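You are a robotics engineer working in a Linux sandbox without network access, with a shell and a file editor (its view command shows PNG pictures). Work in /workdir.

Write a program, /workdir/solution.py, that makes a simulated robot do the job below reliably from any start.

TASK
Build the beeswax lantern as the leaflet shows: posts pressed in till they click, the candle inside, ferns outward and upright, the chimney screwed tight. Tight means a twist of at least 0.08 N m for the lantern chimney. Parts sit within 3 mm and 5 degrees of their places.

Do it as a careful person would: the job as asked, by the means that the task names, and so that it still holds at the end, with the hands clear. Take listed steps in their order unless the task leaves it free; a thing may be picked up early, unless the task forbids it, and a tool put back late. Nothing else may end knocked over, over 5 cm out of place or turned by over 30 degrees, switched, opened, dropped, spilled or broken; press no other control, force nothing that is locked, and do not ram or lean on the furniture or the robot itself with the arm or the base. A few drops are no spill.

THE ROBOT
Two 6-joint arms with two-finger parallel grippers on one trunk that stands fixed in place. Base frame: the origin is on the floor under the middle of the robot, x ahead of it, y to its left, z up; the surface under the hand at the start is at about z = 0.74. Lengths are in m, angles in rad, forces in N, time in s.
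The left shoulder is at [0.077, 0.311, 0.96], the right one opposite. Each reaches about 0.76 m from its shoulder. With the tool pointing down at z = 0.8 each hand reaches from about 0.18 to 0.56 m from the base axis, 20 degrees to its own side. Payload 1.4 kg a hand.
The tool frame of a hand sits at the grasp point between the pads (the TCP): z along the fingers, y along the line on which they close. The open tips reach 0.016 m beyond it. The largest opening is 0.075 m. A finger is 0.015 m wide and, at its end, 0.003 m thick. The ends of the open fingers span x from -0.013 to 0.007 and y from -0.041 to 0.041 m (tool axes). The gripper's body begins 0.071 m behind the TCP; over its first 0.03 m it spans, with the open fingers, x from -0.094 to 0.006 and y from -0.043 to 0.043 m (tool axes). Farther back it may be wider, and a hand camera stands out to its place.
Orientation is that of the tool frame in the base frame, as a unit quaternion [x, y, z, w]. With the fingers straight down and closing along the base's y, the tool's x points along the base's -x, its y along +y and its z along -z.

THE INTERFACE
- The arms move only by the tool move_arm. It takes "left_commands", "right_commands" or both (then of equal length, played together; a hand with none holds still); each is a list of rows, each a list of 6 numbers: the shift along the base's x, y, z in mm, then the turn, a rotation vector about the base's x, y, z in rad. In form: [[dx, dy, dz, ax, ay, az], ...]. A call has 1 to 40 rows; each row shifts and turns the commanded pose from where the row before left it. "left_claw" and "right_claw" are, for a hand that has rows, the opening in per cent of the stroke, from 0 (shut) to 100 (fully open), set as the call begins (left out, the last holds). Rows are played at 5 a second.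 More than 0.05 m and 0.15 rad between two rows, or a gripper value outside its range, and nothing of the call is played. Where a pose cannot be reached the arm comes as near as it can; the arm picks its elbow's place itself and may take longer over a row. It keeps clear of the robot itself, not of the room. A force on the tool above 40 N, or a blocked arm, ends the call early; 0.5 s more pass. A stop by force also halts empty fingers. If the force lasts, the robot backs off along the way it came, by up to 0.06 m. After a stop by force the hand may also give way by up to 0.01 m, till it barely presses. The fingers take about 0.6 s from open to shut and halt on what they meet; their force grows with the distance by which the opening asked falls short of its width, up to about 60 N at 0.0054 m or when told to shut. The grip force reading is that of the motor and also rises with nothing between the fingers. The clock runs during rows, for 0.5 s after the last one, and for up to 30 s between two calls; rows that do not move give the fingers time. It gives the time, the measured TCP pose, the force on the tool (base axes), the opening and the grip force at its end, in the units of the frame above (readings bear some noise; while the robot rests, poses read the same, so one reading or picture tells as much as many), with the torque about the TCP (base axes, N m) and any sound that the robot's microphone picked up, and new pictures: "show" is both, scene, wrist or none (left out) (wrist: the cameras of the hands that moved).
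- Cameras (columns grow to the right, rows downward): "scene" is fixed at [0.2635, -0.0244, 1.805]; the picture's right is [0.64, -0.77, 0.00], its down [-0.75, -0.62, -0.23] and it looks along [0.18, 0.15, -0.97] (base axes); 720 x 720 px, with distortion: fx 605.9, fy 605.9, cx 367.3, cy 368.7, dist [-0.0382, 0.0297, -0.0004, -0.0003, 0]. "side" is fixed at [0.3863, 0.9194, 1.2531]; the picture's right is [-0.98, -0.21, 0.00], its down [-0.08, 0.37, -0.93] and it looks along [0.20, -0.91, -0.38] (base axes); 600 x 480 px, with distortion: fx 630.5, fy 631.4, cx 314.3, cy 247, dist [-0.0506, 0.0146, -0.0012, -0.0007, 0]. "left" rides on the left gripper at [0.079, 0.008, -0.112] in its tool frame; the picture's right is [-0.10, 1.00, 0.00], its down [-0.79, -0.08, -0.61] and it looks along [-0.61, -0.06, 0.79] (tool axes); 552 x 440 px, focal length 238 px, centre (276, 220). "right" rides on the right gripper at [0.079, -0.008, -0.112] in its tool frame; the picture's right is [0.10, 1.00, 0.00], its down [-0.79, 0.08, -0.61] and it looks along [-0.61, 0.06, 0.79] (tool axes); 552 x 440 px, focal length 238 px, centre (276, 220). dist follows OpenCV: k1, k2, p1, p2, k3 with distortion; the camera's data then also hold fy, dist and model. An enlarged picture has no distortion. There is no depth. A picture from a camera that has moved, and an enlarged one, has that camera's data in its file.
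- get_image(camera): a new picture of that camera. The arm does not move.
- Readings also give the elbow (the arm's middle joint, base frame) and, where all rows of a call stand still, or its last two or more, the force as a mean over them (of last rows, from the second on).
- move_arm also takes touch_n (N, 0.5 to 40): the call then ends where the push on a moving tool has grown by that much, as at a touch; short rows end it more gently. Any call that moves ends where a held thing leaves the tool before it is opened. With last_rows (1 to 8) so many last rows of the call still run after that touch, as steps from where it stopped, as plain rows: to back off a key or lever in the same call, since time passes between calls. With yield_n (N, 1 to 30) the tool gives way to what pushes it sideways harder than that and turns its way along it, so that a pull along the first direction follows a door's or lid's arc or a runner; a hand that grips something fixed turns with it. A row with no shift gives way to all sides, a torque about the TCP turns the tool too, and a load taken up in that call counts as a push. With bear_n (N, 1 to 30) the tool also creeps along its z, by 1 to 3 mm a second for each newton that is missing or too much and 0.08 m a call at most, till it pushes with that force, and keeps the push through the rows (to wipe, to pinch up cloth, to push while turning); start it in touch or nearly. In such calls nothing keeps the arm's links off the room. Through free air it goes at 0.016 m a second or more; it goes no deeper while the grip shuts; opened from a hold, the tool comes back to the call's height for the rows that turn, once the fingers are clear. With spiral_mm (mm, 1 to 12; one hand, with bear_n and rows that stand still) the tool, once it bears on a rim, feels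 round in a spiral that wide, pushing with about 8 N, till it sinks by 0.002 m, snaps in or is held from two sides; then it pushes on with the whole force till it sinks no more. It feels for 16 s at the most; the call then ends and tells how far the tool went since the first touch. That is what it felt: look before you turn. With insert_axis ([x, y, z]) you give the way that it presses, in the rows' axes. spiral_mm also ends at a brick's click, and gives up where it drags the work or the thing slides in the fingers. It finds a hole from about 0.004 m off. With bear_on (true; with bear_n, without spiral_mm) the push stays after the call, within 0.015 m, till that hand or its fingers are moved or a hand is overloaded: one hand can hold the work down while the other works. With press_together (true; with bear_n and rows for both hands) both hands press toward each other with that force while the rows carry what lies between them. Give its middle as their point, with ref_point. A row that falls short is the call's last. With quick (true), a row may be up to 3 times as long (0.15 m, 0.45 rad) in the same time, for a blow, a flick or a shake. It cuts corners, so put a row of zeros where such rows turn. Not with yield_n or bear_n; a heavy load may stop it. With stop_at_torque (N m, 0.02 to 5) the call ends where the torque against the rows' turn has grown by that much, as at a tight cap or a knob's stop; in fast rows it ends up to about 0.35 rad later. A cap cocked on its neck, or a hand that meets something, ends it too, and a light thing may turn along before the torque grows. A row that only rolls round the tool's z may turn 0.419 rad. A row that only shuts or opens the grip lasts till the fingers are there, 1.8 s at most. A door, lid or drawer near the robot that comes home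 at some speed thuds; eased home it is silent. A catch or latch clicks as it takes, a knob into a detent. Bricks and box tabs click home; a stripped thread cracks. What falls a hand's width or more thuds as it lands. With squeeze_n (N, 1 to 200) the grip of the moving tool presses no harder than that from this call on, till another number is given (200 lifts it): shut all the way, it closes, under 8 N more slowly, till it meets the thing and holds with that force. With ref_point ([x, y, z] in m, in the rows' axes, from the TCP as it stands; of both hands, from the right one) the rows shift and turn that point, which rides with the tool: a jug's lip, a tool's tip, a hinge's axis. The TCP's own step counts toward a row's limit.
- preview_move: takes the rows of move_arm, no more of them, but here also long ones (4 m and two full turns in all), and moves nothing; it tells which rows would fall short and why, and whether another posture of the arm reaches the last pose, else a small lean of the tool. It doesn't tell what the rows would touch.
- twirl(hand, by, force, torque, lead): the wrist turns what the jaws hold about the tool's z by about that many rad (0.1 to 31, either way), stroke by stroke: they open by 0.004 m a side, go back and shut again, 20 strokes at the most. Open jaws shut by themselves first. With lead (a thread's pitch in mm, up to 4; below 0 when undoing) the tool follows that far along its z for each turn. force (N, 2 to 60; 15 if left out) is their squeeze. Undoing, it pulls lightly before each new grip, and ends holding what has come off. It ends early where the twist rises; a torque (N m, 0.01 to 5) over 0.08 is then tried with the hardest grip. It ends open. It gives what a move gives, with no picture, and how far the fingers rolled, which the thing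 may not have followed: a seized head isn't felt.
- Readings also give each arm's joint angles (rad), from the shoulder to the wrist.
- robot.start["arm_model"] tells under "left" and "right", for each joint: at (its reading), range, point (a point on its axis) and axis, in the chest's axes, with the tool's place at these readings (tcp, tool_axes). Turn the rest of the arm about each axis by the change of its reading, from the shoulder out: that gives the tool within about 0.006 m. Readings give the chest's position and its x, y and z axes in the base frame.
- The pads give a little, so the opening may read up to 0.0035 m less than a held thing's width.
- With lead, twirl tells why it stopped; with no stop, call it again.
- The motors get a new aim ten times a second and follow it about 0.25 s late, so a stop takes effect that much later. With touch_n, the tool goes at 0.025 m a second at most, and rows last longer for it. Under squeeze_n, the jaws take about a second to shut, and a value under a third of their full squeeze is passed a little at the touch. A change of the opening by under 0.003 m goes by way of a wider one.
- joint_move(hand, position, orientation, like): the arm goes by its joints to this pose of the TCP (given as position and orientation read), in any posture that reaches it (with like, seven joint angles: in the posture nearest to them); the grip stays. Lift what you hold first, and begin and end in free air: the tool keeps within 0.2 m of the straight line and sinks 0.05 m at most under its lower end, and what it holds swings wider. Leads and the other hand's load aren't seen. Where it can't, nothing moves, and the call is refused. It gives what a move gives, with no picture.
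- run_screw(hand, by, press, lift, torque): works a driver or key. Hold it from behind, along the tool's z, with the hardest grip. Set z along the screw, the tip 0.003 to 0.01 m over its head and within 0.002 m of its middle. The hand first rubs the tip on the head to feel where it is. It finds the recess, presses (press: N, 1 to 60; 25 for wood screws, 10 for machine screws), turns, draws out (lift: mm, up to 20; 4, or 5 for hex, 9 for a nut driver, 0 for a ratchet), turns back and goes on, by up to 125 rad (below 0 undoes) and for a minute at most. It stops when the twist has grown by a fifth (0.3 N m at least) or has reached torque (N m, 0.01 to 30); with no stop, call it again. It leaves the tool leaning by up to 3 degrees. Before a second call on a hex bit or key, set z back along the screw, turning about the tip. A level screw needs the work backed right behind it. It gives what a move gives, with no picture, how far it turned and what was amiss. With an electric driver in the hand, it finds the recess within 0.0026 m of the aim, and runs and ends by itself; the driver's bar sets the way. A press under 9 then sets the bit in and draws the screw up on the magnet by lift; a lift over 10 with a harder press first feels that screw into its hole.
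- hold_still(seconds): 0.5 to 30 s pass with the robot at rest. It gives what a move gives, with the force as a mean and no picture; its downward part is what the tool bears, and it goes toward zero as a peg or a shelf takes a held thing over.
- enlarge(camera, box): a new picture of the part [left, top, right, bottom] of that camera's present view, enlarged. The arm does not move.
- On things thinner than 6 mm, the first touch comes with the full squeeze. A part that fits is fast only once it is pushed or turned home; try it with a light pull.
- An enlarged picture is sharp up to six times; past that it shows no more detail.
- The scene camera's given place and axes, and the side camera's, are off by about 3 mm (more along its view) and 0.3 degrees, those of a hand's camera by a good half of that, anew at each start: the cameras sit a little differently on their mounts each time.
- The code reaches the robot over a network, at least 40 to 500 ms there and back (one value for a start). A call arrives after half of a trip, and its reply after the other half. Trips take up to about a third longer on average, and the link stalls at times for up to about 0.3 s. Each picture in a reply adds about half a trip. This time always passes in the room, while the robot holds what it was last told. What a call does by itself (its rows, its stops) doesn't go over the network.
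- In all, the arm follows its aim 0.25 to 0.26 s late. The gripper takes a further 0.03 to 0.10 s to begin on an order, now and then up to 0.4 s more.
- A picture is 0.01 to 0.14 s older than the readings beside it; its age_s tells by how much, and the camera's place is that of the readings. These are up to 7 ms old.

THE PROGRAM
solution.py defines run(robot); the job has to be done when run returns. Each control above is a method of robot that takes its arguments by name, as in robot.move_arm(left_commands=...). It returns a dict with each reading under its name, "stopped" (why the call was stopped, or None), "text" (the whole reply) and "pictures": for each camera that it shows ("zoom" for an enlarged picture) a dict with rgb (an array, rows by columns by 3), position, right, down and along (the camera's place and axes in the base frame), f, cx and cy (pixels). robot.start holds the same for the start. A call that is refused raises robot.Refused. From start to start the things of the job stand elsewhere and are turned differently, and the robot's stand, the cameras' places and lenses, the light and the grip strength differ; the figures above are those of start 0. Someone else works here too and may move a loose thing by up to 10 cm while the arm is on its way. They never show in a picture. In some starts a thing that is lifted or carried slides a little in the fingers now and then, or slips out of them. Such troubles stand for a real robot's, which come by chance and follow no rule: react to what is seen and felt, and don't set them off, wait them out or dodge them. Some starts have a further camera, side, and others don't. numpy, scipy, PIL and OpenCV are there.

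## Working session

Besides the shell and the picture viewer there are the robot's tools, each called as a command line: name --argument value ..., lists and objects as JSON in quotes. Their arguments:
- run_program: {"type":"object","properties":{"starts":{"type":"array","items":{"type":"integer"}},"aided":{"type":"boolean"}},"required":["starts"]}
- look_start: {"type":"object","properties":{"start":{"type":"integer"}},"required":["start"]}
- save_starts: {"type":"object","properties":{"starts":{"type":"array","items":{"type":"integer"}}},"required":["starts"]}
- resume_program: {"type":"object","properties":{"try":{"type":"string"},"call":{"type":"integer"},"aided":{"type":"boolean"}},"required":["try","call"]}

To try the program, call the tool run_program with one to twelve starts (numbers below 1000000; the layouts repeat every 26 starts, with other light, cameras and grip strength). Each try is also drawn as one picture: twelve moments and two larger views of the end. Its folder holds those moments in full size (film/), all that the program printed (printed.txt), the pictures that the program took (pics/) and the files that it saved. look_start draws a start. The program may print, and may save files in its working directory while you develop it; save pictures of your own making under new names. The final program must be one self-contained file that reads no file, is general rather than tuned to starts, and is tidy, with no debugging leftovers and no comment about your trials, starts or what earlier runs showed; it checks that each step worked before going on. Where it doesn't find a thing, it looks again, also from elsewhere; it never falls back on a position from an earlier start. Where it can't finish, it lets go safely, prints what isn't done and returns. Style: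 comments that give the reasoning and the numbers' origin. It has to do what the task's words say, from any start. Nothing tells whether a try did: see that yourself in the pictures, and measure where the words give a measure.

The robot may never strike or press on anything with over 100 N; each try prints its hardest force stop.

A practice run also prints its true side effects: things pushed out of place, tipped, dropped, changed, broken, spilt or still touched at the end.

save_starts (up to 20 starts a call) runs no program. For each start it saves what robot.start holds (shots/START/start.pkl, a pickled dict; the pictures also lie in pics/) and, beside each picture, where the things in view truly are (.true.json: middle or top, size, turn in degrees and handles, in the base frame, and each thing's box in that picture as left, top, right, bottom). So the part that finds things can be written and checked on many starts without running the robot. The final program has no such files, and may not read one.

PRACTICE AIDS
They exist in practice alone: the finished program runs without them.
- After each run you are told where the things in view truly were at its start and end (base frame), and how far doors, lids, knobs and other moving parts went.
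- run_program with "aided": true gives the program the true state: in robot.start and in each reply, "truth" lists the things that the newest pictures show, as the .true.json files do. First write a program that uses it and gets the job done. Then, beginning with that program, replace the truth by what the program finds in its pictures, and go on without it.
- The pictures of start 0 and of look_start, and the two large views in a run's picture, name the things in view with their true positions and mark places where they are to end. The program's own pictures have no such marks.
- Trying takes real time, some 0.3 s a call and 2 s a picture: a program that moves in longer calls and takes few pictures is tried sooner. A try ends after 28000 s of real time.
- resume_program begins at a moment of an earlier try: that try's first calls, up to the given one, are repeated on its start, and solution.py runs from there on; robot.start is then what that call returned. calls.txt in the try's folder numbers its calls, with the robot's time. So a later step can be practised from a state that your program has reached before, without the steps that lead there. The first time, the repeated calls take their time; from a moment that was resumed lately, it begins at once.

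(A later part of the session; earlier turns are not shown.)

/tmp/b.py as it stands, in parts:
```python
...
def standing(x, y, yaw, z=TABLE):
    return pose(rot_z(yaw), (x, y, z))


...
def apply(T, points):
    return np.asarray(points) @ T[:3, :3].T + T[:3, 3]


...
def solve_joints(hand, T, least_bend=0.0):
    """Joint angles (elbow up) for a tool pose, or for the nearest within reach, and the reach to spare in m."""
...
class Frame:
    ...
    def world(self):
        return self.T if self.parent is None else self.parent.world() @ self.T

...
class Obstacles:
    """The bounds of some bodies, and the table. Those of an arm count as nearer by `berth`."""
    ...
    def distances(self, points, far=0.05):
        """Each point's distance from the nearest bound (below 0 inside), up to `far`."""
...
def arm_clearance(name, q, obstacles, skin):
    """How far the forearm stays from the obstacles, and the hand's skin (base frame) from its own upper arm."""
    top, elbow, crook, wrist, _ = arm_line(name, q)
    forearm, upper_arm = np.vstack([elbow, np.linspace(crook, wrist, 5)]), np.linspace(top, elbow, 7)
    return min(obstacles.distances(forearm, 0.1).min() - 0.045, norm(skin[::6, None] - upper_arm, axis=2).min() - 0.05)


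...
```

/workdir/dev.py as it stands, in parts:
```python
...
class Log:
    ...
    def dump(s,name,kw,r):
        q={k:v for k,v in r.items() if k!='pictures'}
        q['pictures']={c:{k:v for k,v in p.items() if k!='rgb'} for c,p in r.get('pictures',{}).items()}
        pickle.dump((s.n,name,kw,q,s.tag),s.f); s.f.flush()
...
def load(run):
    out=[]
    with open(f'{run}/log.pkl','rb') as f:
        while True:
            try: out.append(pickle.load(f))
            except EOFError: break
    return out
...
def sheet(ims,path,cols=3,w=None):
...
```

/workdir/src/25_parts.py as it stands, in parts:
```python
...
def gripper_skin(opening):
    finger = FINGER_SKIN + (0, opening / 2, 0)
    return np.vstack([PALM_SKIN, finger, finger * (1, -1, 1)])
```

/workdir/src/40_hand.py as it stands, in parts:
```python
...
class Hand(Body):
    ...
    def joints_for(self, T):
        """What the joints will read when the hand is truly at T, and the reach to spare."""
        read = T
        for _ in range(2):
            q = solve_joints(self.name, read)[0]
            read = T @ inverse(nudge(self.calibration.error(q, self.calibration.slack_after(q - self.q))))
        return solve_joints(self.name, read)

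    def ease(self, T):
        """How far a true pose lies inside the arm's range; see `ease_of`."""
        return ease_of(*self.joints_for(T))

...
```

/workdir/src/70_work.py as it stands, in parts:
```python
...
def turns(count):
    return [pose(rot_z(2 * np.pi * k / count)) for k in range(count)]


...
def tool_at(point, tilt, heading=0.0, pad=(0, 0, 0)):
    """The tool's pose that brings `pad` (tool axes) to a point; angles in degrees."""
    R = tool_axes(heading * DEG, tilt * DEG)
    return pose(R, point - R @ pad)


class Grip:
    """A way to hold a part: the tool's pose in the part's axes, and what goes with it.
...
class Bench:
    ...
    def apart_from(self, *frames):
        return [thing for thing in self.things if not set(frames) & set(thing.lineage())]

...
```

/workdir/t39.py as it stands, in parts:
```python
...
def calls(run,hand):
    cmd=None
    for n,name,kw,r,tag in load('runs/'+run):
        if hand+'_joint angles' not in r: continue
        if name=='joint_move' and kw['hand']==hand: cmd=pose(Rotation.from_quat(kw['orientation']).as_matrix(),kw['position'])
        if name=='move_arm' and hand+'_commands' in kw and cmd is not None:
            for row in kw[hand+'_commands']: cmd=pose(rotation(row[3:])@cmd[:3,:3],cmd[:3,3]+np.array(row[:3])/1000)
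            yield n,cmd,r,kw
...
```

View /workdir/v/f.jpg

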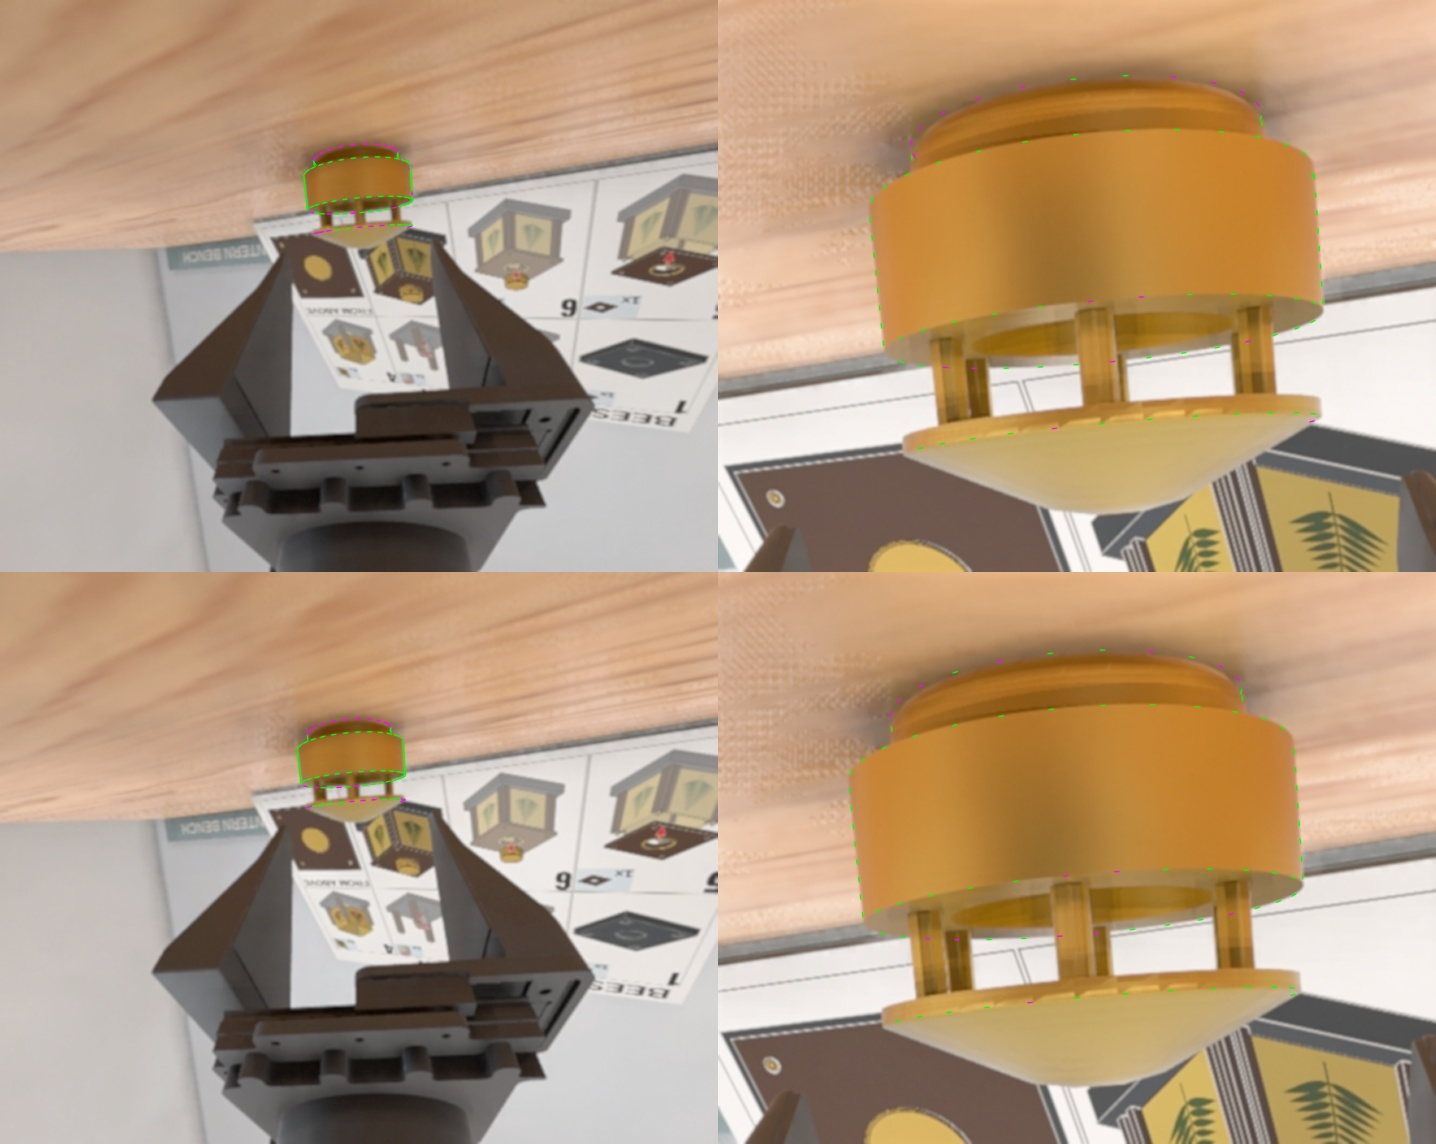

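```bash
cd /workdir && cat > t46.py <<'E'
from t25 import *
j=pickle.load(open('/workdir/runs/036_start243/state_14.pkl','rb'))
job_=Job.__new__(Job); job_.__dict__.update(j); j=job_
for t in j.things:
    if t.kind in SHAPES: t.shape=SHAPES[t.kind]
c,=j.all('chimney'); print([(t.kind,(t.world()[:2,3]*1000).round()) for t in j.things if t.parent is None])
h=j.hands[0]; ob=Obstacles(j.apart_from(c),table=False)
for xy in ((0.216,0.352),(0.226,0.356)):
  c.T=standing(*xy,0)
  for tilt in (-30,-20,-10,0,10,20,30,40):
    g=Grip(tool_at((0, 0, 0.017), tilt, pad=(-0.003, 0, 0.01)), 2 * CHIMNEY_RADIUS, 0.066, 0.038, 0.02)
    skin=gripper_skin(g.opening); res=[]
    for k,turn in enumerate(turns(36)):
        T=c.T@turn@g.tool
        e=min(h.ease(up(T,z)) for z in (0,0.038)); q=h.joints_for(T)[0]
        room=min(ob.distances(apply(up(T,z),skin)).min() for z in (0,0.038)); arm=min(arm_clearance('left',q,ob,apply(up(T,z),skin)) for z in (0,0.038))
        res.append((min(e/10,room,arm),k*10,e,room,arm,q))
    r=max(res,key=lambda r:r[0]); print(xy,tilt,r[1],np.round(r[2:5],3),r[5].round(2))
E
python3 t46.py; python3 t25.py 9 20
```

```text
[('trunk', array([0., 0.])), ('base', array([311., -49.])), ('chimney', array([216., 352.])), ('pane holder', array([ 456., -318.])), ('post holder', array([308., 168.])), ('roof rest', array([538., 348.])), ('leaflet', array([684.,  68.]))]
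(0.216, 0.352) -30 0 [0.571 0.027 0.051] [-0.17  0.69  2.11  0.84  1.7  -0.17]
(0.216, 0.352) -20 60 [0.707 0.006 0.046] [-0.57  0.48  2.35  0.6   1.46  0.43]
(0.216, 0.352) -10 300 [ 0.417 -0.005  0.055] [ 0.07  0.23  2.64  0.35  1.76 -1.  ]
(0.216, 0.352) 0 90 [ 0.355 -0.01   0.055] [-0.52  0.13  2.7   0.29  1.62  1.03]
(0.216, 0.352) 10 90 [ 0.289 -0.01   0.055] [-0.37  0.04  2.76  0.25  1.78  1.18]
(0.216, 0.352) 20 90 [ 0.253 -0.01   0.055] [-0.19  0.01  2.8   0.24  1.96  1.35]
(0.216, 0.352) 30 90 [ 0.252 -0.01   0.054] [-0.    0.05  2.8   0.26  2.14  1.55]
(0.216, 0.352) 40 90 [ 0.277 -0.01   0.051] [0.18 0.16 2.76 0.34 2.3  1.78]
(0.226, 0.356) -30 0 [0.548 0.037 0.055] [-0.18  0.71  2.06  0.86  1.71 -0.17]
(0.226, 0.356) -20 60 [0.754 0.016 0.053] [-0.57  0.51  2.3   0.62  1.46  0.44]
(0.226, 0.356) -10 300 [0.456 0.005 0.055] [ 0.04  0.26  2.6   0.36  1.76 -1.02]
(0.226, 0.356) 0 90 [0.398 0.    0.055] [-0.52  0.16  2.66  0.3   1.62  1.04]
(0.226, 0.356) 10 90 [0.331 0.    0.055] [-0.37  0.08  2.72  0.25  1.78  1.18]
(0.226, 0.356) 20 90 [0.292 0.    0.055] [-0.2   0.05  2.76  0.23  1.96  1.34]
(0.226, 0.356) 30 90 [0.287 0.    0.055] [-0.02  0.08  2.77  0.25  2.14  1.52]
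(0.226, 0.356) 40 90 [0.319 0.    0.055] [0.15 0.18 2.73 0.32 2.3  1.74]
 9 site 0.30 -0.05 | drag 0.2r10/0.3r10/0.3r10 |po 0.3l22 0.0l13 0.0l13 0.0l13 |ca 0.0l18 |pa 0.3r20 0.2r10 0.4r10 0.7r10 |_r |ro 0.0l15 |ch 5.5r57>6.1r53>0.2l10 22s
20 site 0.37 -0.08 ['candle']| aside 0.3r18 drag 0.5l18/0.5l18/0.5l18 |po 1.0l42 0.3l22 0.2l13 0.0l13 |ca 0.0r18 |pa 0.3r10 0.5r20 0.4r20 0.7r20 |_r |ro 0.4l35 |ch 7.1l59>8.2l59>0.4l20 28s
```

```bash
cd /workdir && python3 -c "
from aid import *
import glob
f=sorted(glob.glob('runs/036_start243/pics/*scene.png')); g=sorted(glob.glob('runs/036_start243/pics/*side.png'))
print(len(f),len(g))
sheet([f[1]]+g[1:2]+[sorted(glob.glob('runs/036_start243/film/*'))[-1]],'v/f.jpg',2)
"; ls runs/036_start243/film
```

```text
7 1
00_0s.png
01_70s.png
02_105s.png
03_153s.png
04_240s.png
05_339s.png
06_435s.png
07_601s.png
08_850s.png
09_1053s.png
10_1081s.png
11_1100s.png
```

View /workdir/v/f.jpg

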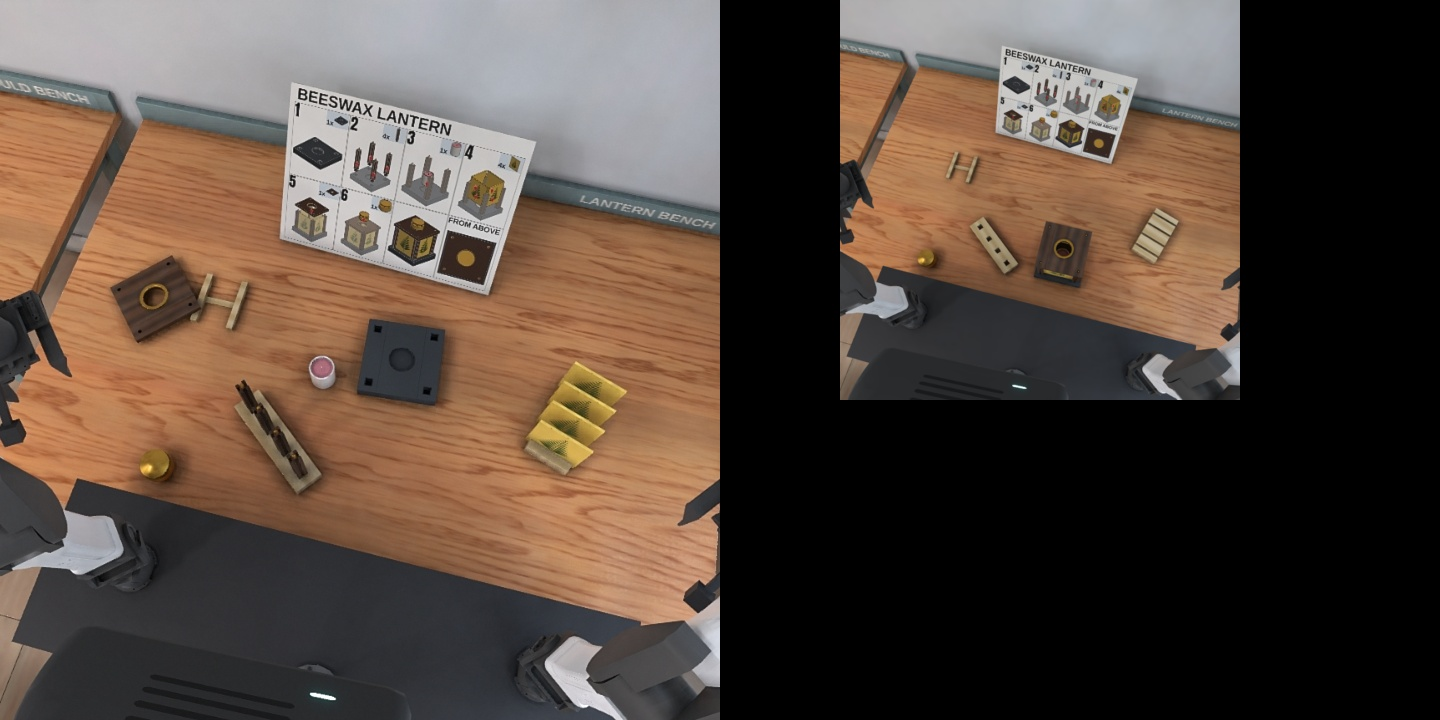

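```bash
cd /workdir && cat > t47.py <<'E'
from t39 import *
import glob
rows=[]
for run in sorted(glob.glob('runs/03[3-6]_*'))+sorted(glob.glob('runs/02[89]_*'))+sorted(glob.glob('runs/03[0-2]_*')):
    if not os.path.exists(run+'/log.pkl'): continue
    for hand in SIDE:
        for n,cmd,r,kw in calls(run[5:],hand):
            q=np.delete(r[hand+'_joint angles'],2); c=solve_joints(hand,cmd)[0]
            rows.append((run[5:],hand,n,q,c,norm(r[hand+'_wrist_force'])))
pickle.dump(rows,open('v/rows.pkl','wb')); print(len(rows))
E
python3 t47.py; cat > t48.py <<'E'
from aid import *
rows=pickle.load(open('v/rows.pkl','rb'))
Q=np.array([r[3] for r in rows]); C=np.array([r[4] for r in rows]); L=Q-C
for lo in (1.1,1.2,1.25,1.3,1.35,1.4,1.45,1.5):
    m=(C[:,3]>=lo)&(C[:,3]<lo+0.05); print(lo,m.sum(),np.percentile(L[m,3]*1000,(0,5,50,100)).round() if m.any() else '')
m=np.nonzero((C[:,3]>1.2))[0]; seen=set()
for k in m:
    key=(rows[k][0],rows[k][1],tuple((Q[k,3:]/0.08).round()))
    if key in seen: continue
    seen.add(key)
    if C[k,3]>1.33 or L[k,3]<-0.025: print(rows[k][0],rows[k][1][0],rows[k][2],Q[k,2:].round(2),(L[k]*1000).round().astype(int),round(rows[k][5],1))
E
python3 t48.py
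```

```text
17200
1.1 2108 [-26. -10.   2. 260.]
1.2 1056 [-184.   -9.    2.  181.]
1.25 605 [-42. -12.  -1. 312.]
1.3 753 [-177.  -12.   -2.  195.]
1.35 197 [-188.  -15.   -2.   42.]
1.4 109 [-204.  -20.   -2.  143.]
1.45 74 [-235.  -50.   -3.   50.]
1.5 104 [-281. -199.   -8.   38.]
033_start176 l 11 [1.44 1.52 1.57 0.  ] [-4 -2  6 -1 -5 -2] 2.4
033_start21 r 13 [1.72 1.34 1.59 0.08] [ 5  5 -5 -5  3  3] 2.4
034_start208 l 8 [1.72 1.35 1.59 0.01] [  2   9  12 -13   6   8] 1.5
034_start208 l 44 [ 0.67  1.46  1.34 -0.67] [  1   9 -40  26   8   8] 1.0
034_start208 l 380 [2.14 1.44 1.59 0.54] [-16  -3  -3   5  -1  -4] 1.8
034_start208 r 75 [ 1.48  1.47  1.57 -0.08] [  6  14 -14   9  -1   1] 2.8
034_start208 r 530 [ 0.93  1.38  1.22 -1.65] [ -2 -28  32 -16   7   3] 5.3
034_start208 r 700 [ 1.18  1.46  1.56 -0.03] [  7 -13   6   1  11   5] 2.6
034_start208 r 820 [1.34 1.37 1.57 0.76] [ 2 -3  2  4  0 -2] 3.0
034_start209 r 399 [ 0.97  1.4   1.25 -1.69] [  2 -13  12  -7   8   3] 4.1
034_start209 r 461 [ 1.17  1.36  0.72 -1.54] [ -5 -10   6  -4  16   5] 3.0
034_start209 r 528 [1.12 1.46 1.58 0.06] [ -3 -14   1  -3   5  10] 1.4
034_start209 r 657 [ 1.22  1.37  1.59 -0.33] [  3 -10   7  -4   0   2] 3.4
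034_start212 l 37 [1.67 1.33 1.57 0.1 ] [  5   3  10 -10   5  -2] 0.4
034_start212 r 127 [ 1.53  1.42  1.57 -0.01] [ 1 19 -9  1  3 -7] 2.8
034_start212 r 301 [ 0.64  1.48  1.31 -0.8 ] [-6  7 12 -2 10 -4] 8.1
034_start212 r 381 [0.85 1.35 1.71 1.12] [ -2  13 -22  13  -4 -11] 3.5
034_start212 r 431 [ 0.48  1.5   1.55 -1.92] [ -1 -14  34 -27   2 -11] 1.8
034_start212 r 434 [ 0.76  1.35  1.56 -1.92] [ -7   3  11 -13  -3 -18] 3.9
034_start212 r 445 [ 1.47  1.39  1.54 -0.64] [ -8   8   3  -1   0 -15] 2.7
034_start212 r 501 [ 1.5   1.33  1.43 -0.69] [ -3 -15  26 -17   2  -8] 2.7
034_start212 r 593 [ 0.96  1.43  1.39 -1.97] [ -8  -8  10 -11   4  -4] 3.8
034_start212 r 609 [1.17 1.37 1.68 0.84] [ -6  23 -13  12   0 -12] 4.0
034_start212 r 684 [1.74 1.35 2.47 0.7 ] [-10  12  -5  -2  -6 -10] 1.2
034_start212 r 709 [1.8  1.35 1.97 0.5 ] [ 5  3 11 -1 15 -3] 0.6
034_start212 r 753 [1.18 1.46 1.55 0.  ] [ 3 -9 10 -5 16 -5] 4.5
034_start212 r 909 [ 1.36  1.34  1.56 -0.66] [ -3   3  23 -22   6   2] 2.2
034_start214 l 54 [ 0.67  1.49  1.5  -0.28] [-1 -3  1  4  2 11] 6.6
034_start214 l 98 [ 0.61  1.38  1.43 -0.62] [  2 -11   3  -3   1   4] 3.8
034_start214 l 115 [ 0.79  1.36  1.47 -0.43] [ -5  21 -17  15   4   1] 1.6
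034_start214 l 186 [ 0.82  1.36  1.41 -0.77] [ 4  8 -3  6  7  4] 1.3
034_start214 r 197 [ 0.95  1.34  0.98 -1.44] [ -1 -17  12  -6  12  10] 2.9
034_start214 r 304 [ 0.86  1.38  1.31 -0.83] [-2  2 20 -5  5  7] 6.8
034_start214 r 381 [ 1.09  1.4   1.42 -1.94] [  3 -13   9  -2   3   6] 3.4
034_start214 r 513 [ 0.64  1.52  1.42 -1.91] [ 3 -8 -2 -2 -1 10] 1.4
034_start214 r 516 [ 0.9   1.38  1.43 -1.9 ] [-4 11  5 -1  0 -2] 2.4
034_start214 r 526 [1.02 1.44 1.72 0.88] [ -4 -13   8  -7   1  -7] 0.3
034_start214 r 532 [1.11 1.36 1.71 0.88] [ 4 18 -7  4  7 -2] 3.3
034_start214 r 662 [1.03 1.52 1.58 0.02] [-7 -9  4 -4 -9 -7] 3.6
034_start214 r 665 [1.22 1.37 1.57 0.01] [ 5 10 -8  6  6  4] 5.3
034_start214 r 782 [ 1.24  1.36  1.58 -0.42] [ 2 13  8 -6 -1  1] 0.9
034_start214 r 785 [ 1.16  1.44  1.57 -0.42] [ 1 -9  9 -7  0  4] 5.0
034_start218 l 191 [ 1.76  1.26  1.56 -0.07] [-17  -2  95 -71 -26 -34] 1.2
034_start218 l 416 [ 1.76  1.16  1.58 -0.01] [-18 -14  91 -64 -20 -26] 4.3
034_start218 r 13 [1.71 1.34 1.59 0.07] [  6 -10  23 -11  -7  -2] 1.7
034_start218 r 222 [1.15 1.45 1.68 0.12] [11 -7  6 -3 14 12] 3.1
034_start218 r 270 [ 1.25  1.34  1.44 -1.83] [ -3 -13  12  -8  -5   8] 3.7
034_start218 r 316 [0.93 1.39 1.78 1.31] [ 0 -6  2  3 -6 -7] 4.5
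034_start218 r 366 [0.49 1.55 1.96 1.38] [  3   5 -29  22  -5  -2] 5.1
034_start218 r 381 [0.65 1.44 1.94 1.35] [ 2 -4  3 -3  0  6] 5.3
034_start218 r 437 [ 0.68  1.53  1.44 -1.63] [-3 -4 -3  6  4  6] 6.1
034_start218 r 440 [ 0.9   1.42  1.45 -1.62] [-4  1  9 -7  0 -3] 4.3
034_start218 r 447 [1.04 1.46 1.73 0.83] [ -5 -15   3   6   2 -11] 1.7
034_start218 r 453 [1.13 1.38 1.73 0.84] [ -3   5   8   0   2 -10] 2.2
034_start218 r 454 [1.14 1.37 1.73 0.84] [ -1 -19  16  -4  -3  -9] 2.1
034_start218 r 500 [1.7  1.33 1.64 0.05] [10 11 -9 -4  3  9] 2.7
034_start218 r 549 [1.68 1.34 1.79 0.31] [ 6 -6 -9  8 12  3] 0.9
034_start219 r 176 [ 0.98  1.34  1.   -1.41] [  0 -15  11  -9   9  13] 3.7
034_start219 r 257 [ 1.12  1.38  1.44 -1.86] [  3 -24  29 -20   4   7] 3.5
034_start219 r 306 [0.76 1.42 1.77 1.3 ] [ 3 -7 -7  4 -6 -1] 3.9
034_start219 r 354 [0.51 1.48 2.15 1.43] [ 4 -9  2  4 -4  5] 4.5
034_start219 r 373 [0.58 1.4  2.15 1.4 ] [ 3  2 -4  7  3  6] 2.3
034_start219 r 431 [ 0.76  1.48  1.26 -1.56] [ -6 -24  31 -21   6   8] 6.9
034_start219 r 691 [1.06 1.52 1.6  0.06] [ -1 -18  19 -11   1  -2] 2.5
034_start219 r 817 [ 1.25  1.34  1.6  -0.31] [  2   6  18 -13   4   6] 2.3
034_start219 r 820 [ 1.16  1.43  1.6  -0.31] [ 3 -9  8 -4  5  9] 3.1
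034_start221 l 774 [ 0.9   1.34  1.51 -0.16] [ -1 -11   8  -6  -5   0] 4.4
034_start221 r 13 [ 1.7   1.34  1.59 -0.02] [ 3  7  6 -5 -1 -1] 1.5
034_start221 r 195 [ 1.68  1.34  1.57 -0.05] [ 6  9  2  0 -2 -4] 2.1
034_start221 r 373 [ 0.64  1.52  1.38 -1.52] [ -76  114 -279   50   94  142] 2.3
034_start221 r 459 [ 0.93  1.48  1.29 -0.79] [-113  140 -245  129  118   92] 1.9
034_start221 r 591 [ 0.86  1.48  1.21 -1.71] [ -73  108 -275   37   71  176] 3.8
034_start221 r 717 [1.78 1.23 2.58 0.54] [-277 -102   -7  -42  -96  -61] 1.3
034_start221 r 755 [1.87 1.34 2.42 1.  ] [-348  -71  -28  -99  -96 -169] 1.8
034_start221 r 945 [ 1.22  1.44  1.54 -0.76] [-113   25  -87   42  154   83] 2.4
034_start224 l 9 [ 1.7   1.33  1.6  -0.01] [ 8  7  6 -3  7  8] 1.8
034_start224 l 50 [ 0.5   1.5   1.35 -0.69] [ -5  23 -46  24   3   5] 5.5
034_start224 r 304 [ 1.01  1.4   1.3  -0.68] [-2  9  8 -7 11  9] 2.7
034_start224 r 368 [0.59 1.41 1.73 1.56] [  4   3 -28 -54  -2  -7] 2.0
034_start224 r 369 [0.64 1.42 1.74 1.61] [  2   5 -22 -48  -4  -4] 8.7
034_start224 r 443 [ 0.57  1.42  1.21 -1.62] [   3    0  -17 -106    7   -2] 8.0
034_start224 r 446 [ 0.84  1.33  1.21 -1.58] [ -3  -5  23 -15  -1  -2] 1.8
034_start224 r 555 [ 1.17  1.35  0.68 -1.54] [ -1 -17  20 -16  12   9] 3.8
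034_start224 r 657 [1.14 1.44 1.54 0.06] [  2 -12  15  -9   7   0] 3.1
034_start227 l 9 [1.72 1.34 1.58 0.07] [ 1  5  9 -4 -7 -2] 1.7
034_start227 r 74 [ 0.85  1.38  1.53 -0.06] [-10  11 -12  12 -10  -1] 3.2
034_start228 r 13 [1.72 1.33 1.6  0.  ] [ -6   2   6 -14  -6  -4] 1.7
034_start228 r 318 [ 1.36  1.34  1.49 -0.71] [ 0 10  3 -2 -2  2] 2.3
034_start228 r 352 [ 1.15  1.4   1.26 -1.8 ] [ 0 14 -7  4  6  3] 1.5
034_start228 r 367 [1.05 1.33 1.86 0.82] [ 1 -1  1 -1  1  2] 3.7
034_start228 r 407 [0.92 1.41 1.96 1.48] [  3 -12   3   1  -2  -4] 2.3
034_start228 r 491 [1.02 1.35 1.96 1.44] [ -2 -12  12  -4  -6  -2] 3.7
034_start228 r 501 [ 0.59  1.48  1.36 -0.78] [ -3  -7  35 -12   2   8] 4.1
034_start228 r 502 [ 1.02  1.35  1.33 -0.91] [  0 -12  10  -7   0   4] 0.9
034_start230 l 44 [ 0.68  1.42  1.32 -0.68] [ 0 -8  1  3  9  6] 5.4
034_start230 l 108 [ 0.76  1.42  1.48 -0.48] [ -7 -10  -3   4   3   4] 4.2
034_start230 r 513 [ 1.1   1.38  1.41 -1.89] [ -2 -12   8  -4  10   6] 1.6
034_start230 r 565 [ 0.71  1.53  1.4  -1.86] [  4  -6 -10   5   3   3] 1.2
034_start230 r 568 [ 0.95  1.35  1.4  -1.85] [-4 15 -4  5 -3 -5] 1.6
034_start230 r 576 [ 0.84  1.45  1.4  -1.86] [-1 -9 14 -8 -3  2] 4.0
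034_start230 r 577 [1.15 1.39 1.68 0.87] [-4  9  0  1 -4 -4] 2.6
034_start230 r 717 [1.18 1.47 1.55 0.  ] [-6 -9  9 -4 -9 -9] 2.7
034_start230 r 848 [ 1.27  1.4   1.55 -0.6 ] [ 1 -8  3 -1  4  5] 6.0
034_start233 l 9 [1.68 1.35 1.59 0.02] [ 5  9  6 -7  3  3] 0.9
034_start233 r 185 [ 0.99  1.32  0.94 -1.5 ] [ -3 -12   9 -12   5  11] 1.6
034_start233 r 272 [1.07 1.4  1.71 0.83] [ 3 -1 -2  6  4  4] 5.4
034_start233 r 281 [1.07 1.39 1.72 0.84] [-3 -1 -2  6  0 -1] 3.7
034_start233 r 367 [1.06 1.4  1.73 1.56] [ 5 -9  3  0 -6 -6] 3.6
034_start233 r 412 [0.85 1.45 1.91 1.62] [ 4 -6 -7 10 -8 -6] 4.2
034_start233 r 430 [ 1.02  1.42  1.28 -0.87] [ 0  7 10 -4 12 10] 5.7
034_start233 r 606 [ 1.08  1.5   1.54 -0.03] [-5 -8 -7 -1  1  4] 1.4
034_start233 r 609 [ 1.24  1.36  1.56 -0.02] [-4 -5 -5  3 -3 -3] 1.8
034_start233 r 724 [ 1.28  1.34  1.55 -0.48] [ 2 16  3  2  3  4] 1.3
034_start233 r 727 [ 1.19  1.43  1.56 -0.47] [ -1 -11   8  -4  -3   1] 3.1
035_start33 l 58 [ 1.43  1.52  1.58 -0.  ] [-3 -2  2 -4 -3  0] 2.6
035_start33 r 64 [1.46 1.52 1.56 0.01] [-2 -9 15 -9 -8 -3] 2.1
035_start33 r 72 [1.73 1.33 1.57 0.  ] [ 4 -4 -7 -8  5 -1] 0.8
035_start33 r 77 [1.72 1.33 1.55 0.  ] [-9 -4  6 -3 -4 -7] 1.3
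035_start33 r 140 [ 1.46  1.52  1.56 -0.  ] [ -5 -13  19  -9  -5  -1] 2.4
035_start34 l 8 [1.64 1.43 1.58 0.07] [ 8  7 -8 -5  2 13] 2.2
035_start34 l 110 [ 0.62  1.38  1.29 -0.69] [ 1 -8  6 -1 -3  1] 0.5
035_start34 l 115 [1.64 1.43 1.56 0.03] [ -2  10 -17   2  -7  -4] 2.9
035_start38 l 63 [ 0.31  1.54  1.44 -0.7 ] [  0  16 -29  15   0  -2] 0.6
035_start38 r 12 [1.7  1.34 1.59 0.01] [ 0  3 12 -7  1 -1] 1.7
035_start49 l 9 [1.68 1.36 1.57 0.03] [ 6  8 12 -7 13  6] 1.3
035_start49 l 102 [1.66 1.37 1.54 0.02] [ 7 -8 12 -6 -2  0] 2.8
036_start236 r 88 [ 1.24  1.42  0.96 -1.81] [  0 -13   9  -6   9   7] 3.0
036_start236 r 290 [0.99 1.48 1.88 1.91] [  4 -21  24 -17  -8 -11] 4.7
036_start236 r 306 [ 0.93  1.49  1.28 -0.86] [-1 12  5 -2  7  6] 2.1
036_start236 r 347 [ 0.81  1.38  1.22 -1.36] [  2  24 -26  17   5   1] 5.5
036_start236 r 409 [ 0.37  1.52  1.   -1.44] [ -2 -22  29 -12   2   0] 1.9
036_start236 r 412 [ 0.59  1.36  1.   -1.4 ] [-1  3 10 -2  4 -3] 3.6
036_start236 r 426 [ 0.42  1.48  1.01 -1.41] [ 2 -3 -9  4  3 -3] 3.4
036_start236 r 481 [2.08 1.41 2.22 1.55] [-149  -25   11  -76  -91 -137] 1.2
036_start236 r 556 [1.14 1.49 1.54 0.  ] [-4 -7  2 -1 -9 -6] 2.9
036_start236 r 680 [ 1.24  1.4   1.52 -0.45] [-2 -6  3 -1 -6  0] 4.2
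036_start237 r 412 [1.31 1.39 1.73 1.82] [  5 -11  15 -10  -2  -7] 5.9
036_start237 r 473 [ 0.81  1.48  1.42 -0.72] [-5 12 -1 -2  1  2] 6.8
036_start237 r 474 [ 1.15  1.36  1.41 -0.84] [-3 12 -2  5 -2 -4] 3.7
036_start237 r 523 [ 1.2   1.37  0.68 -1.6 ] [ -7 -18  17   3   6  -7] 4.5
036_start237 r 570 [1.99 1.4  2.6  1.06] [ 5 -2 -4  3 -6 -3] 1.6
036_start237 r 598 [1.14 1.45 1.56 0.02] [  5 -14  14 -13  12   4] 3.6
036_start237 r 730 [ 1.28  1.36  1.55 -0.62] [ 3 -4 16 -9  4 -3] 1.5
036_start239 r 13 [1.68 1.36 1.59 0.09] [ 6  8 10 -3  2  7] 1.3
036_start239 r 381 [0.95 1.52 1.94 1.88] [ 9 -2 -4 10 -1  1] 3.9
036_start239 r 384 [1.12 1.35 1.94 1.85] [  2  15 -20  14  -5   3] 2.5
036_start239 r 393 [ 0.88  1.48  1.41 -0.38] [-1  8 19 -8  5 10] 2.3
036_start239 r 431 [ 0.47  1.47  1.03 -1.47] [ -3 -64 101 -57   0  -4] 0.9
036_start239 r 440 [ 0.8   1.38  1.03 -1.42] [  2 -11  41 -30  -6  -2] 2.1
036_start239 r 446 [ 0.65  1.51  1.03 -1.43] [  1 -10  20 -13   2   4] 3.0
036_start239 r 565 [ 0.91  1.33  1.61 -0.4 ] [ -6 -17  23  -9  -2   2] 1.7
036_start239 r 606 [1.05 1.52 1.58 0.03] [  9 -23  23 -11   9  13] 2.0
036_start239 r 609 [1.22 1.4  1.58 0.02] [  4 -10   6  -6   6   7] 1.0
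036_start239 r 722 [1.31 1.38 1.59 0.81] [ 3 13 11  1  3  5] 0.8
036_start239 r 725 [1.23 1.46 1.6  0.81] [  3 -10  13  -8   2   3] 1.9
036_start242 l 8 [1.67 1.42 1.58 0.06] [  6   5  -3 -12   4  11] 1.3
036_start242 l 208 [ 1.56  1.41  1.52 -0.05] [ 4  5  1 -5 -1 -1] 2.0
036_start242 l 209 [1.7  1.41 1.56 0.03] [ 5  7 -4 -1 -5  1] 1.8
036_start242 r 124 [ 1.74  1.33  1.56 -0.27] [  0  -6  13 -10   1   0] 3.8
036_start243 l 507 [ 0.6   1.49  1.53 -0.16] [ 2  3 12 -1  0 -1] 4.0
036_start243 r 269 [1.12 1.34 1.7  0.84] [-6 14 -3  3 -6 -3] 1.5
036_start243 r 366 [1.14 1.41 1.73 1.76] [ 1 -9  9 -5 -8 -6] 6.7
036_start243 r 411 [1.03 1.33 1.74 1.81] [ 1 -7  4 -3 -2 -4] 4.2
036_start243 r 423 [ 1.13  1.34  1.44 -0.87] [-5 15 -1 -1  8  4] 3.7
036_start243 r 477 [ 1.2   1.32  0.7  -1.62] [ -5 -12  11 -11   6  10] 2.7
036_start244 l 372 [ 1.1   1.37  0.42 -1.78] [ -1 -14  11 -15  10  12] 0.5
036_start244 r 13 [1.71 1.35 1.59 0.04] [ 5 -2 10 -4 -5 -4] 2.1
036_start244 r 23 [1.7  1.36 1.63 0.04] [ 5 -1  0  3 -2  3] 2.5
036_start244 r 56 [ 0.9   1.48  1.53 -0.11] [-25  -5  12  -6 -30  -5] 3.8
036_start244 r 116 [ 0.65  1.38  1.67 -0.28] [ 0  0 -2  2  2  3] 5.6
036_start244 r 230 [ 0.96  1.4   1.   -1.49] [ -1 -15  14  -3   3  10] 5.3
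036_start244 r 265 [1.7  1.35 1.64 0.03] [ 5  6 -5  2 -3 -3] 0.9
036_start244 r 354 [ 0.89  1.51  1.44 -1.82] [ 2 -8  6  3  4  0] 0.3
036_start244 r 404 [0.69 1.45 2.17 1.46] [  4 -24  27 -22  -4  -2] 1.4
036_start244 r 422 [0.78 1.36 2.16 1.42] [  2 -10  14 -10  -3   1] 2.4
036_start244 r 506 [ 0.79  1.53  1.27 -1.71] [-3 -6 -2  3  5  9] 8.1
036_start244 r 509 [ 1.    1.36  1.27 -1.69] [ -2  17 -21  13   5  -2] 3.8
036_start244 r 621 [ 0.89  1.42  0.93 -1.84] [  8 -17  13 -10  13   9] 0.6
036_start244 r 658 [ 1.06  1.53  1.6  -0.01] [-2 -6  4  5 -6 -3] 6.5
036_start244 r 661 [1.22 1.41 1.61 0.  ] [ -5   7 -10   9  -7  -4] 4.8
036_start244 r 786 [ 1.25  1.4   1.61 -0.35] [ 3 11  7 -5  1 10] 1.5
036_start244 r 789 [ 1.16  1.48  1.61 -0.34] [-1 -9 12 -3  0  6] 3.5
036_start244 r 790 [1.7  1.35 1.65 0.04] [  1  15 -13   9   5   3] 3.3
036_start246 r 13 [ 1.67  1.35  1.59 -0.01] [ 4  7  5 -4  3 -1] 1.4
036_start246 r 79 [ 1.44  1.39  1.51 -0.83] [ -4  -2  12 -13  -3  -2] 2.5
036_start246 r 387 [1.03 1.49 1.93 1.88] [ 4 -4 -4  4 -4 -2] 3.3
036_start246 r 398 [ 0.92  1.48  1.38 -0.56] [-2  6 15 -5  4  2] 3.8
036_start246 r 437 [ 0.77  1.47  1.43 -1.34] [-2 -6 -3  7 -9  5] 3.7
036_start246 r 483 [ 0.42  1.48  1.05 -1.48] [ -4 -50  86 -43   2  -2] 1.1
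036_start246 r 486 [ 0.57  1.44  1.04 -1.45] [-4 -2 -5  6  3 -4] 2.3
036_start246 r 626 [ 1.06  1.53  1.58 -0.05] [ -5 -11   4   1 -11  -7] 0.7
036_start246 r 744 [1.37 1.34 1.58 0.9 ] [-1  6 13 -9  1 10] 1.0
036_start246 r 747 [1.3  1.41 1.58 0.91] [ -3  -8  17 -10  -6   4] 2.8
036_start248 r 222 [ 0.88  1.38  0.97 -1.54] [  0 -13   6   0  11   9] 4.4
036_start248 r 306 [ 0.91  1.38  1.3  -0.9 ] [-2  7 18 -5  3  3] 6.4
036_start248 r 471 [ 1.04  1.4   1.42 -1.91] [ 0 -5 -2  3  5  6] 0.4
036_start248 r 483 [1.04 1.43 1.7  0.82] [ 0  8  8 -3 -1 -2] 3.6
036_start248 r 489 [1.11 1.36 1.7  0.82] [ 3  8 -4  2  6  5] 2.9
036_start248 r 567 [1.24 1.35 2.04 0.28] [ 2 -2 10  0 -2  0] 1.3
036_start248 r 597 [1.2  1.35 1.98 0.19] [ 5 -6  7 -8  9  5] 4.8
036_start248 r 612 [1.78 1.45 2.35 1.01] [ -1  -3  -1   0 -10  -1] 2.1
036_start248 r 639 [ 1.04  1.51  1.56 -0.06] [ -1 -21  23 -15   1   6] 3.1
036_start248 r 642 [ 1.26  1.33  1.56 -0.06] [ -6  10  -2  -1 -11   8] 2.8
036_start248 r 764 [ 1.26  1.36  1.57 -0.74] [ 3 11  9 -6  2  5] 2.0
036_start248 r 767 [ 1.19  1.43  1.56 -0.74] [  2 -14  16  -9   2   2] 3.0
036_start249 l 171 [ 0.67  1.47  1.38 -0.69] [ -1 -20  26 -10   3   4] 7.0
036_start249 r 452 [ 0.97  1.44  1.42 -0.76] [ 0 18 -9  7  5  5] 0.5
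036_start249 r 453 [ 1.18  1.36  1.42 -0.76] [-2 15 -3  3  0  4] 2.7
036_start249 r 592 [1.19 1.44 1.56 0.09] [  0  -7  -5   5  -7 -10] 1.9
036_start249 r 708 [ 1.33  1.35  1.56 -0.56] [  0 -12  11  -7  -3   5] 3.0
036_start251 l 327 [1.49 1.43 1.58 0.1 ] [ 1 -6  6 -6 -8 -4] 2.1
036_start251 r 87 [1.99 1.42 1.14 0.87] [ 18   2   7 -16   9  19] 2.0
036_start251 r 175 [ 1.02  1.4   0.7  -1.72] [ -5  -3 -11  15   7   2] 3.7
036_start251 r 287 [ 0.65  1.48  1.37 -0.53] [ -3  19 -37  23   8   5] 7.2
036_start251 r 666 [1.09 1.5  1.56 0.02] [ 3 -5 -1 -4  5  7] 3.9
036_start251 r 669 [1.27 1.34 1.55 0.01] [  3  16 -12   6   3   4] 2.1
036_start251 r 800 [ 1.27  1.33  1.56 -0.26] [ 1 13  6 -7  2  3] 1.5
036_start251 r 803 [ 1.17  1.42  1.56 -0.26] [ 0 -4 -3 -5  1  2] 3.6
036_start253 l 9 [1.74 1.34 1.58 0.04] [  4  -2  26 -14  -5   2] 0.5
036_start253 l 298 [1.69 1.39 1.56 0.03] [ 5  1 13 -3 -5 -2] 1.2
036_start253 r 84 [ 1.44  1.33  1.47 -0.34] [15  1  5 -9  1 11] 3.8
036_start253 r 97 [ 0.83  1.49  1.29 -0.72] [-7  4 -7  3  2  3] 3.6
036_start253 r 158 [ 0.6   1.48  1.35 -0.25] [-12  -7   5  14 -24  -1] 2.6
036_start253 r 361 [ 1.48  1.35  1.51 -0.66] [-2 13 -9 10 -3 -7] 3.4
036_start253 r 439 [ 0.42  1.29  1.37 -1.99] [   2  -66   84 -235    4   -1] 6.8
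036_start253 r 447 [ 1.63  1.23  1.68 -0.01] [149 176 -86 -32 152 123] 2.6
036_start253 r 453 [ 0.61  1.25  1.38 -1.96] [  -6   47   20 -235   17   -1] 1.4
036_start253 r 456 [ 0.7   1.33  1.37 -1.94] [  -7   58   -4 -200   14   -3] 5.3
036_start253 r 462 [ 0.91  1.04  1.38 -1.94] [  -3   62  -15 -184   14    7] 1.2
036_start253 r 463 [ 0.92  1.22  1.37 -1.94] [  -4   68   -5 -204   14    3] 3.2
036_start253 r 465 [ 0.9   1.09  1.36 -1.94] [  -3   63  -39 -149    7   10] 2.6
036_start253 r 470 [ 0.35  1.39  1.67 -0.27] [ -370   242  -721    29    17 -1087] 2.7
036_start253 r 510 [ 0.82  1.44  1.39 -2.  ] [  4  -8  -1 -86   1   7] 4.4
036_start253 r 513 [ 0.88  1.44  1.41 -1.97] [ -5 -14   4 -33  -5  -4] 3.6
036_start253 r 519 [ 0.58  1.38  1.41 -1.98] [  -5  -17   21 -149    6    5] 6.5
036_start254 l 556 [ 2.    1.48  1.69 -1.16] [ 4  8  5  5  7 -7] 2.8
036_start254 r 403 [0.86 1.4  1.87 0.83] [-2 19 -7  8 -4 -2] 5.2
036_start254 r 404 [1.   1.36 1.87 0.83] [-4 12  2  2 -4 -3] 2.9
036_start254 r 455 [ 1.32  1.35  1.49 -0.7 ] [  5  15 -10   5   2   1] 1.8
036_start254 r 487 [0.91 1.42 1.96 1.48] [ 5 -6 -6  9 -6  1] 5.4
036_start254 r 499 [ 0.57  1.5   1.42 -0.47] [-4 10 -2  9  7  7] 5.8
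036_start254 r 500 [ 0.99  1.37  1.34 -0.89] [-1 -8  0  3  4 -1] 1.4
036_start254 r 558 [0.6  1.47 2.13 1.46] [  3 -14   9  -4  -8  -3] 1.4
036_start254 r 559 [0.4  1.49 2.16 1.56] [  5 -44  62 -36  -6   0] 1.1
036_start254 r 562 [0.64 1.44 2.17 1.52] [  4 -12   8 -10  -6   1] 0.5
028_start105 r 53 [1.61 1.39 1.56 0.  ] [ 5  6 -2  3  1  1] 4.4
028_start110 l 68 [ 0.61  1.49  1.5  -0.28] [-5 -2 -4  2  1  1] 3.2
028_start110 l 100 [1.66 1.35 1.6  0.04] [ 3  3  1 -1 -3 -8] 3.0
028_start110 l 111 [ 0.35  1.52  1.5  -0.56] [ -4 -40   5  -7  -5   1] 4.0
028_start110 l 121 [ 0.43  1.47  1.49 -0.56] [  0  -5  21 -17   2  -5] 2.3
028_start110 l 284 [ 0.79  1.38  1.42 -0.76] [  4 -11   1   2   0   3] 3.0
028_start110 l 494 [1.48 1.45 2.43 1.44] [-3 -2 -7  5 -8 -6] 1.7
028_start110 l 529 [1.65 1.37 1.78 0.35] [ 4  7 -6  2  5  4] 2.9
028_start110 l 534 [1.45 1.48 2.41 1.4 ] [ -4 -10  10  -8  -8  -7] 3.7
028_start110 r 141 [1.08 1.48 1.74 0.23] [-6 -1  6 -7 -5 -6] 2.2
028_start110 r 296 [ 1.04  1.33  0.97 -1.48] [ -4 -13  11  -1   5   6] 3.9
028_start110 r 375 [ 0.75  1.45  1.3  -0.86] [-4  4 10 -4  4  9] 6.3
028_start117 r 13 [ 1.74  1.34  1.58 -0.05] [ 2  4 13 -8  0  2] 1.2
028_start117 r 89 [ 1.7   1.34  1.56 -0.05] [ -4  12 -10   8  -6  -1] 2.9
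028_start117 r 209 [ 1.    1.36  0.94 -1.56] [-11 -30  40  -5   4  -1] 3.4
028_start117 r 313 [1.1  1.37 1.74 1.61] [ -2 -14  14  -9   1  -3] 1.9
028_start117 r 360 [ 0.65  1.52  1.38 -1.53] [  6 -14  -3  -4   5   9] 0.3
028_start117 r 363 [ 0.87  1.35  1.39 -1.52] [-5 11 -4  5 -1 -2] 3.8
028_start117 r 437 [ 1.41  1.37  1.43 -0.73] [-1 -4  9 -5 -1 -3] 3.1
028_start126 l 83 [ 0.61  1.4   1.31 -0.72] [ -7 -11  -2   4   3   8] 2.2
028_start126 r 303 [ 0.92  1.36  0.96 -1.47] [  0   2 -23  16  12   2] 3.9
028_start126 r 652 [ 0.9   1.46  1.41 -1.86] [ -5 -11   4   2   8   2] 1.6
030_start160 l 185 [ 1.3   1.36  1.5  -0.1 ] [  2  18 -12   0   3   1] 5.1
030_start160 l 648 [ 1.08  1.4   1.61 -0.35] [-3 -9 18 -9  1  7] 3.1
030_start160 l 1058 [ 0.98  1.36  1.54 -0.03] [ -5 -12  13  -7   4   3] 3.8
030_start160 r 471 [1.55 1.36 1.51 0.07] [ -1  -9  11 -10 -10   1] 2.7
030_start160 r 634 [ 0.81  1.51  1.4  -1.99] [ 3 10  1 -8  5  4] 6.5
030_start160 r 637 [ 0.98  1.35  1.4  -1.99] [ -3  17 -16  11   7   2] 3.5
030_start160 r 640 [ 0.99  1.34  1.4  -1.98] [-2  7  0  5  7 -7] 0.8
030_start160 r 751 [0.57 1.41 1.88 1.2 ] [ 2 -2 -4  2 -4 -9] 5.7
030_start160 r 769 [ 0.78  1.43  1.28 -0.84] [  0   4 -19  23   3  -3] 4.3
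030_start160 r 909 [ 0.58  1.46  1.41 -1.81] [ -2  -9  14 -11   5   3] 4.7
030_start160 r 910 [ 0.4   1.49  1.41 -1.91] [  2 -22  43 -37   6   0] 1.0
030_start160 r 921 [ 0.82  1.38  1.41 -1.91] [ -2 -15   0   2   0  -7] 4.1
030_start160 r 924 [1.1  1.42 1.68 0.89] [-3 15 -4  7 -3 -9] 1.8
030_start160 r 930 [1.13 1.39 1.68 0.9 ] [ -4  23 -18  14  -9 -11] 3.8
030_start160 r 989 [ 1.17  1.4   0.68 -1.56] [-4 -7  5 -1  7 -4] 3.1
030_start160 r 1060 [1.13 1.48 1.55 0.04] [  3 -12  12  -7   5  -3] 4.4
030_start160 r 1063 [1.3  1.33 1.55 0.03] [  1 -12  -1  -2   7  -1] 1.5
030_start160 r 1186 [ 1.28  1.4   1.55 -0.6 ] [-3 -6  6 -2  0 -5] 2.6
030_start160 r 1209 [ 1.29  1.39  1.55 -0.65] [ 0 -7  7 -3 -4 -5] 0.9
030_start160 r 1213 [1.14 1.48 1.54 0.04] [-2 -3  2  1 -4 -4] 1.7
030_start160 r 1252 [ 1.36  1.33  1.56 -0.62] [ 1 17  3  2  3 -3] 0.9
030_start160 r 1256 [ 1.28  1.42  1.56 -0.63] [-3 -8  7 -2  1 -5] 3.4
030_start160 r 1280 [ 1.27  1.4   1.56 -0.63] [ 1 -6  4 -1  2  0] 2.6
030_start162 r 34 [1.72 1.33 1.59 0.  ] [12  1  6 -7 -3  0] 1.6
030_start162 r 84 [1.52 1.42 1.58 0.08] [19 -9 12 -8  0 14] 4.1
030_start162 r 244 [ 0.96  1.35  0.98 -1.46] [-1 -6 -5  0  6  9] 4.4
030_start162 r 321 [ 0.72  1.47  1.31 -0.84] [ -6  26 -15  16   0   3] 4.2
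030_start162 r 449 [ 1.06  1.42  1.42 -1.94] [  6  30 -32  19   0   6] 3.9
030_start162 r 537 [ 0.62  1.53  1.42 -1.92] [  7  -1 -16   3  -1   3] 4.6
030_start162 r 555 [ 0.89  1.38  1.42 -1.9 ] [ 2 25 -6 -1  2  7] 1.9
030_start162 r 556 [1.09 1.4  1.7  0.88] [ -7  19  -7   0  -8 -11] 2.2
030_start162 r 562 [1.16 1.34 1.72 0.88] [ -5  19 -11   3  -3  -5] 3.0
030_start163 r 13 [1.7  1.32 1.57 0.05] [  3   8   7 -12  -8  -6] 1.2
030_start163 r 205 [ 0.96  1.38  0.95 -1.5 ] [ 1 -5 -4 -1  7 12] 4.1
030_start163 r 385 [ 1.1   1.36  1.4  -1.67] [ 1  2  8 -1  8  3] 4.0
030_start163 r 435 [0.73 1.47 1.92 1.52] [  0   1 -20   7  -6  -8] 0.4
030_start163 r 590 [ 1.06  1.53  1.56 -0.01] [  7  -1 -14   3  -7  -6] 2.8
030_start163 r 593 [ 1.26  1.36  1.55 -0.02] [  0  20 -17  11   1  -1] 3.5
030_start163 r 714 [ 1.31  1.35  1.56 -0.68] [ 1 16 -1  7  1  3] 1.6
030_start163 r 718 [ 1.23  1.44  1.56 -0.68] [-1 -6  5 -1  2 -1] 2.3
030_start163 r 722 [ 1.07  1.52  1.56 -0.01] [-3 -5  0  0  0 -1] 0.8
030_start163 r 743 [ 1.27  1.37  1.56 -0.35] [1 9 6 3 1 0] 1.5
030_start163 r 748 [ 1.18  1.45  1.56 -0.35] [ -1 -11   9  -4  -3   2] 4.1
030_start163 r 775 [ 1.18  1.47  1.56 -0.67] [ 2 -8  2  1  2  3] 3.2
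030_start176 r 263 [1.05 1.57 1.52 0.15] [-1462   141   208   143  -342    63] 0.5
030_start176 r 275 [ 1.75  1.31  1.62 -0.04] [-1978  -999  1507  -236   703  2320] 1.5
030_start176 r 278 [1.21 1.57 1.56 0.09] [-2023  -853   970  -411   -24 -2492] 0.6
```

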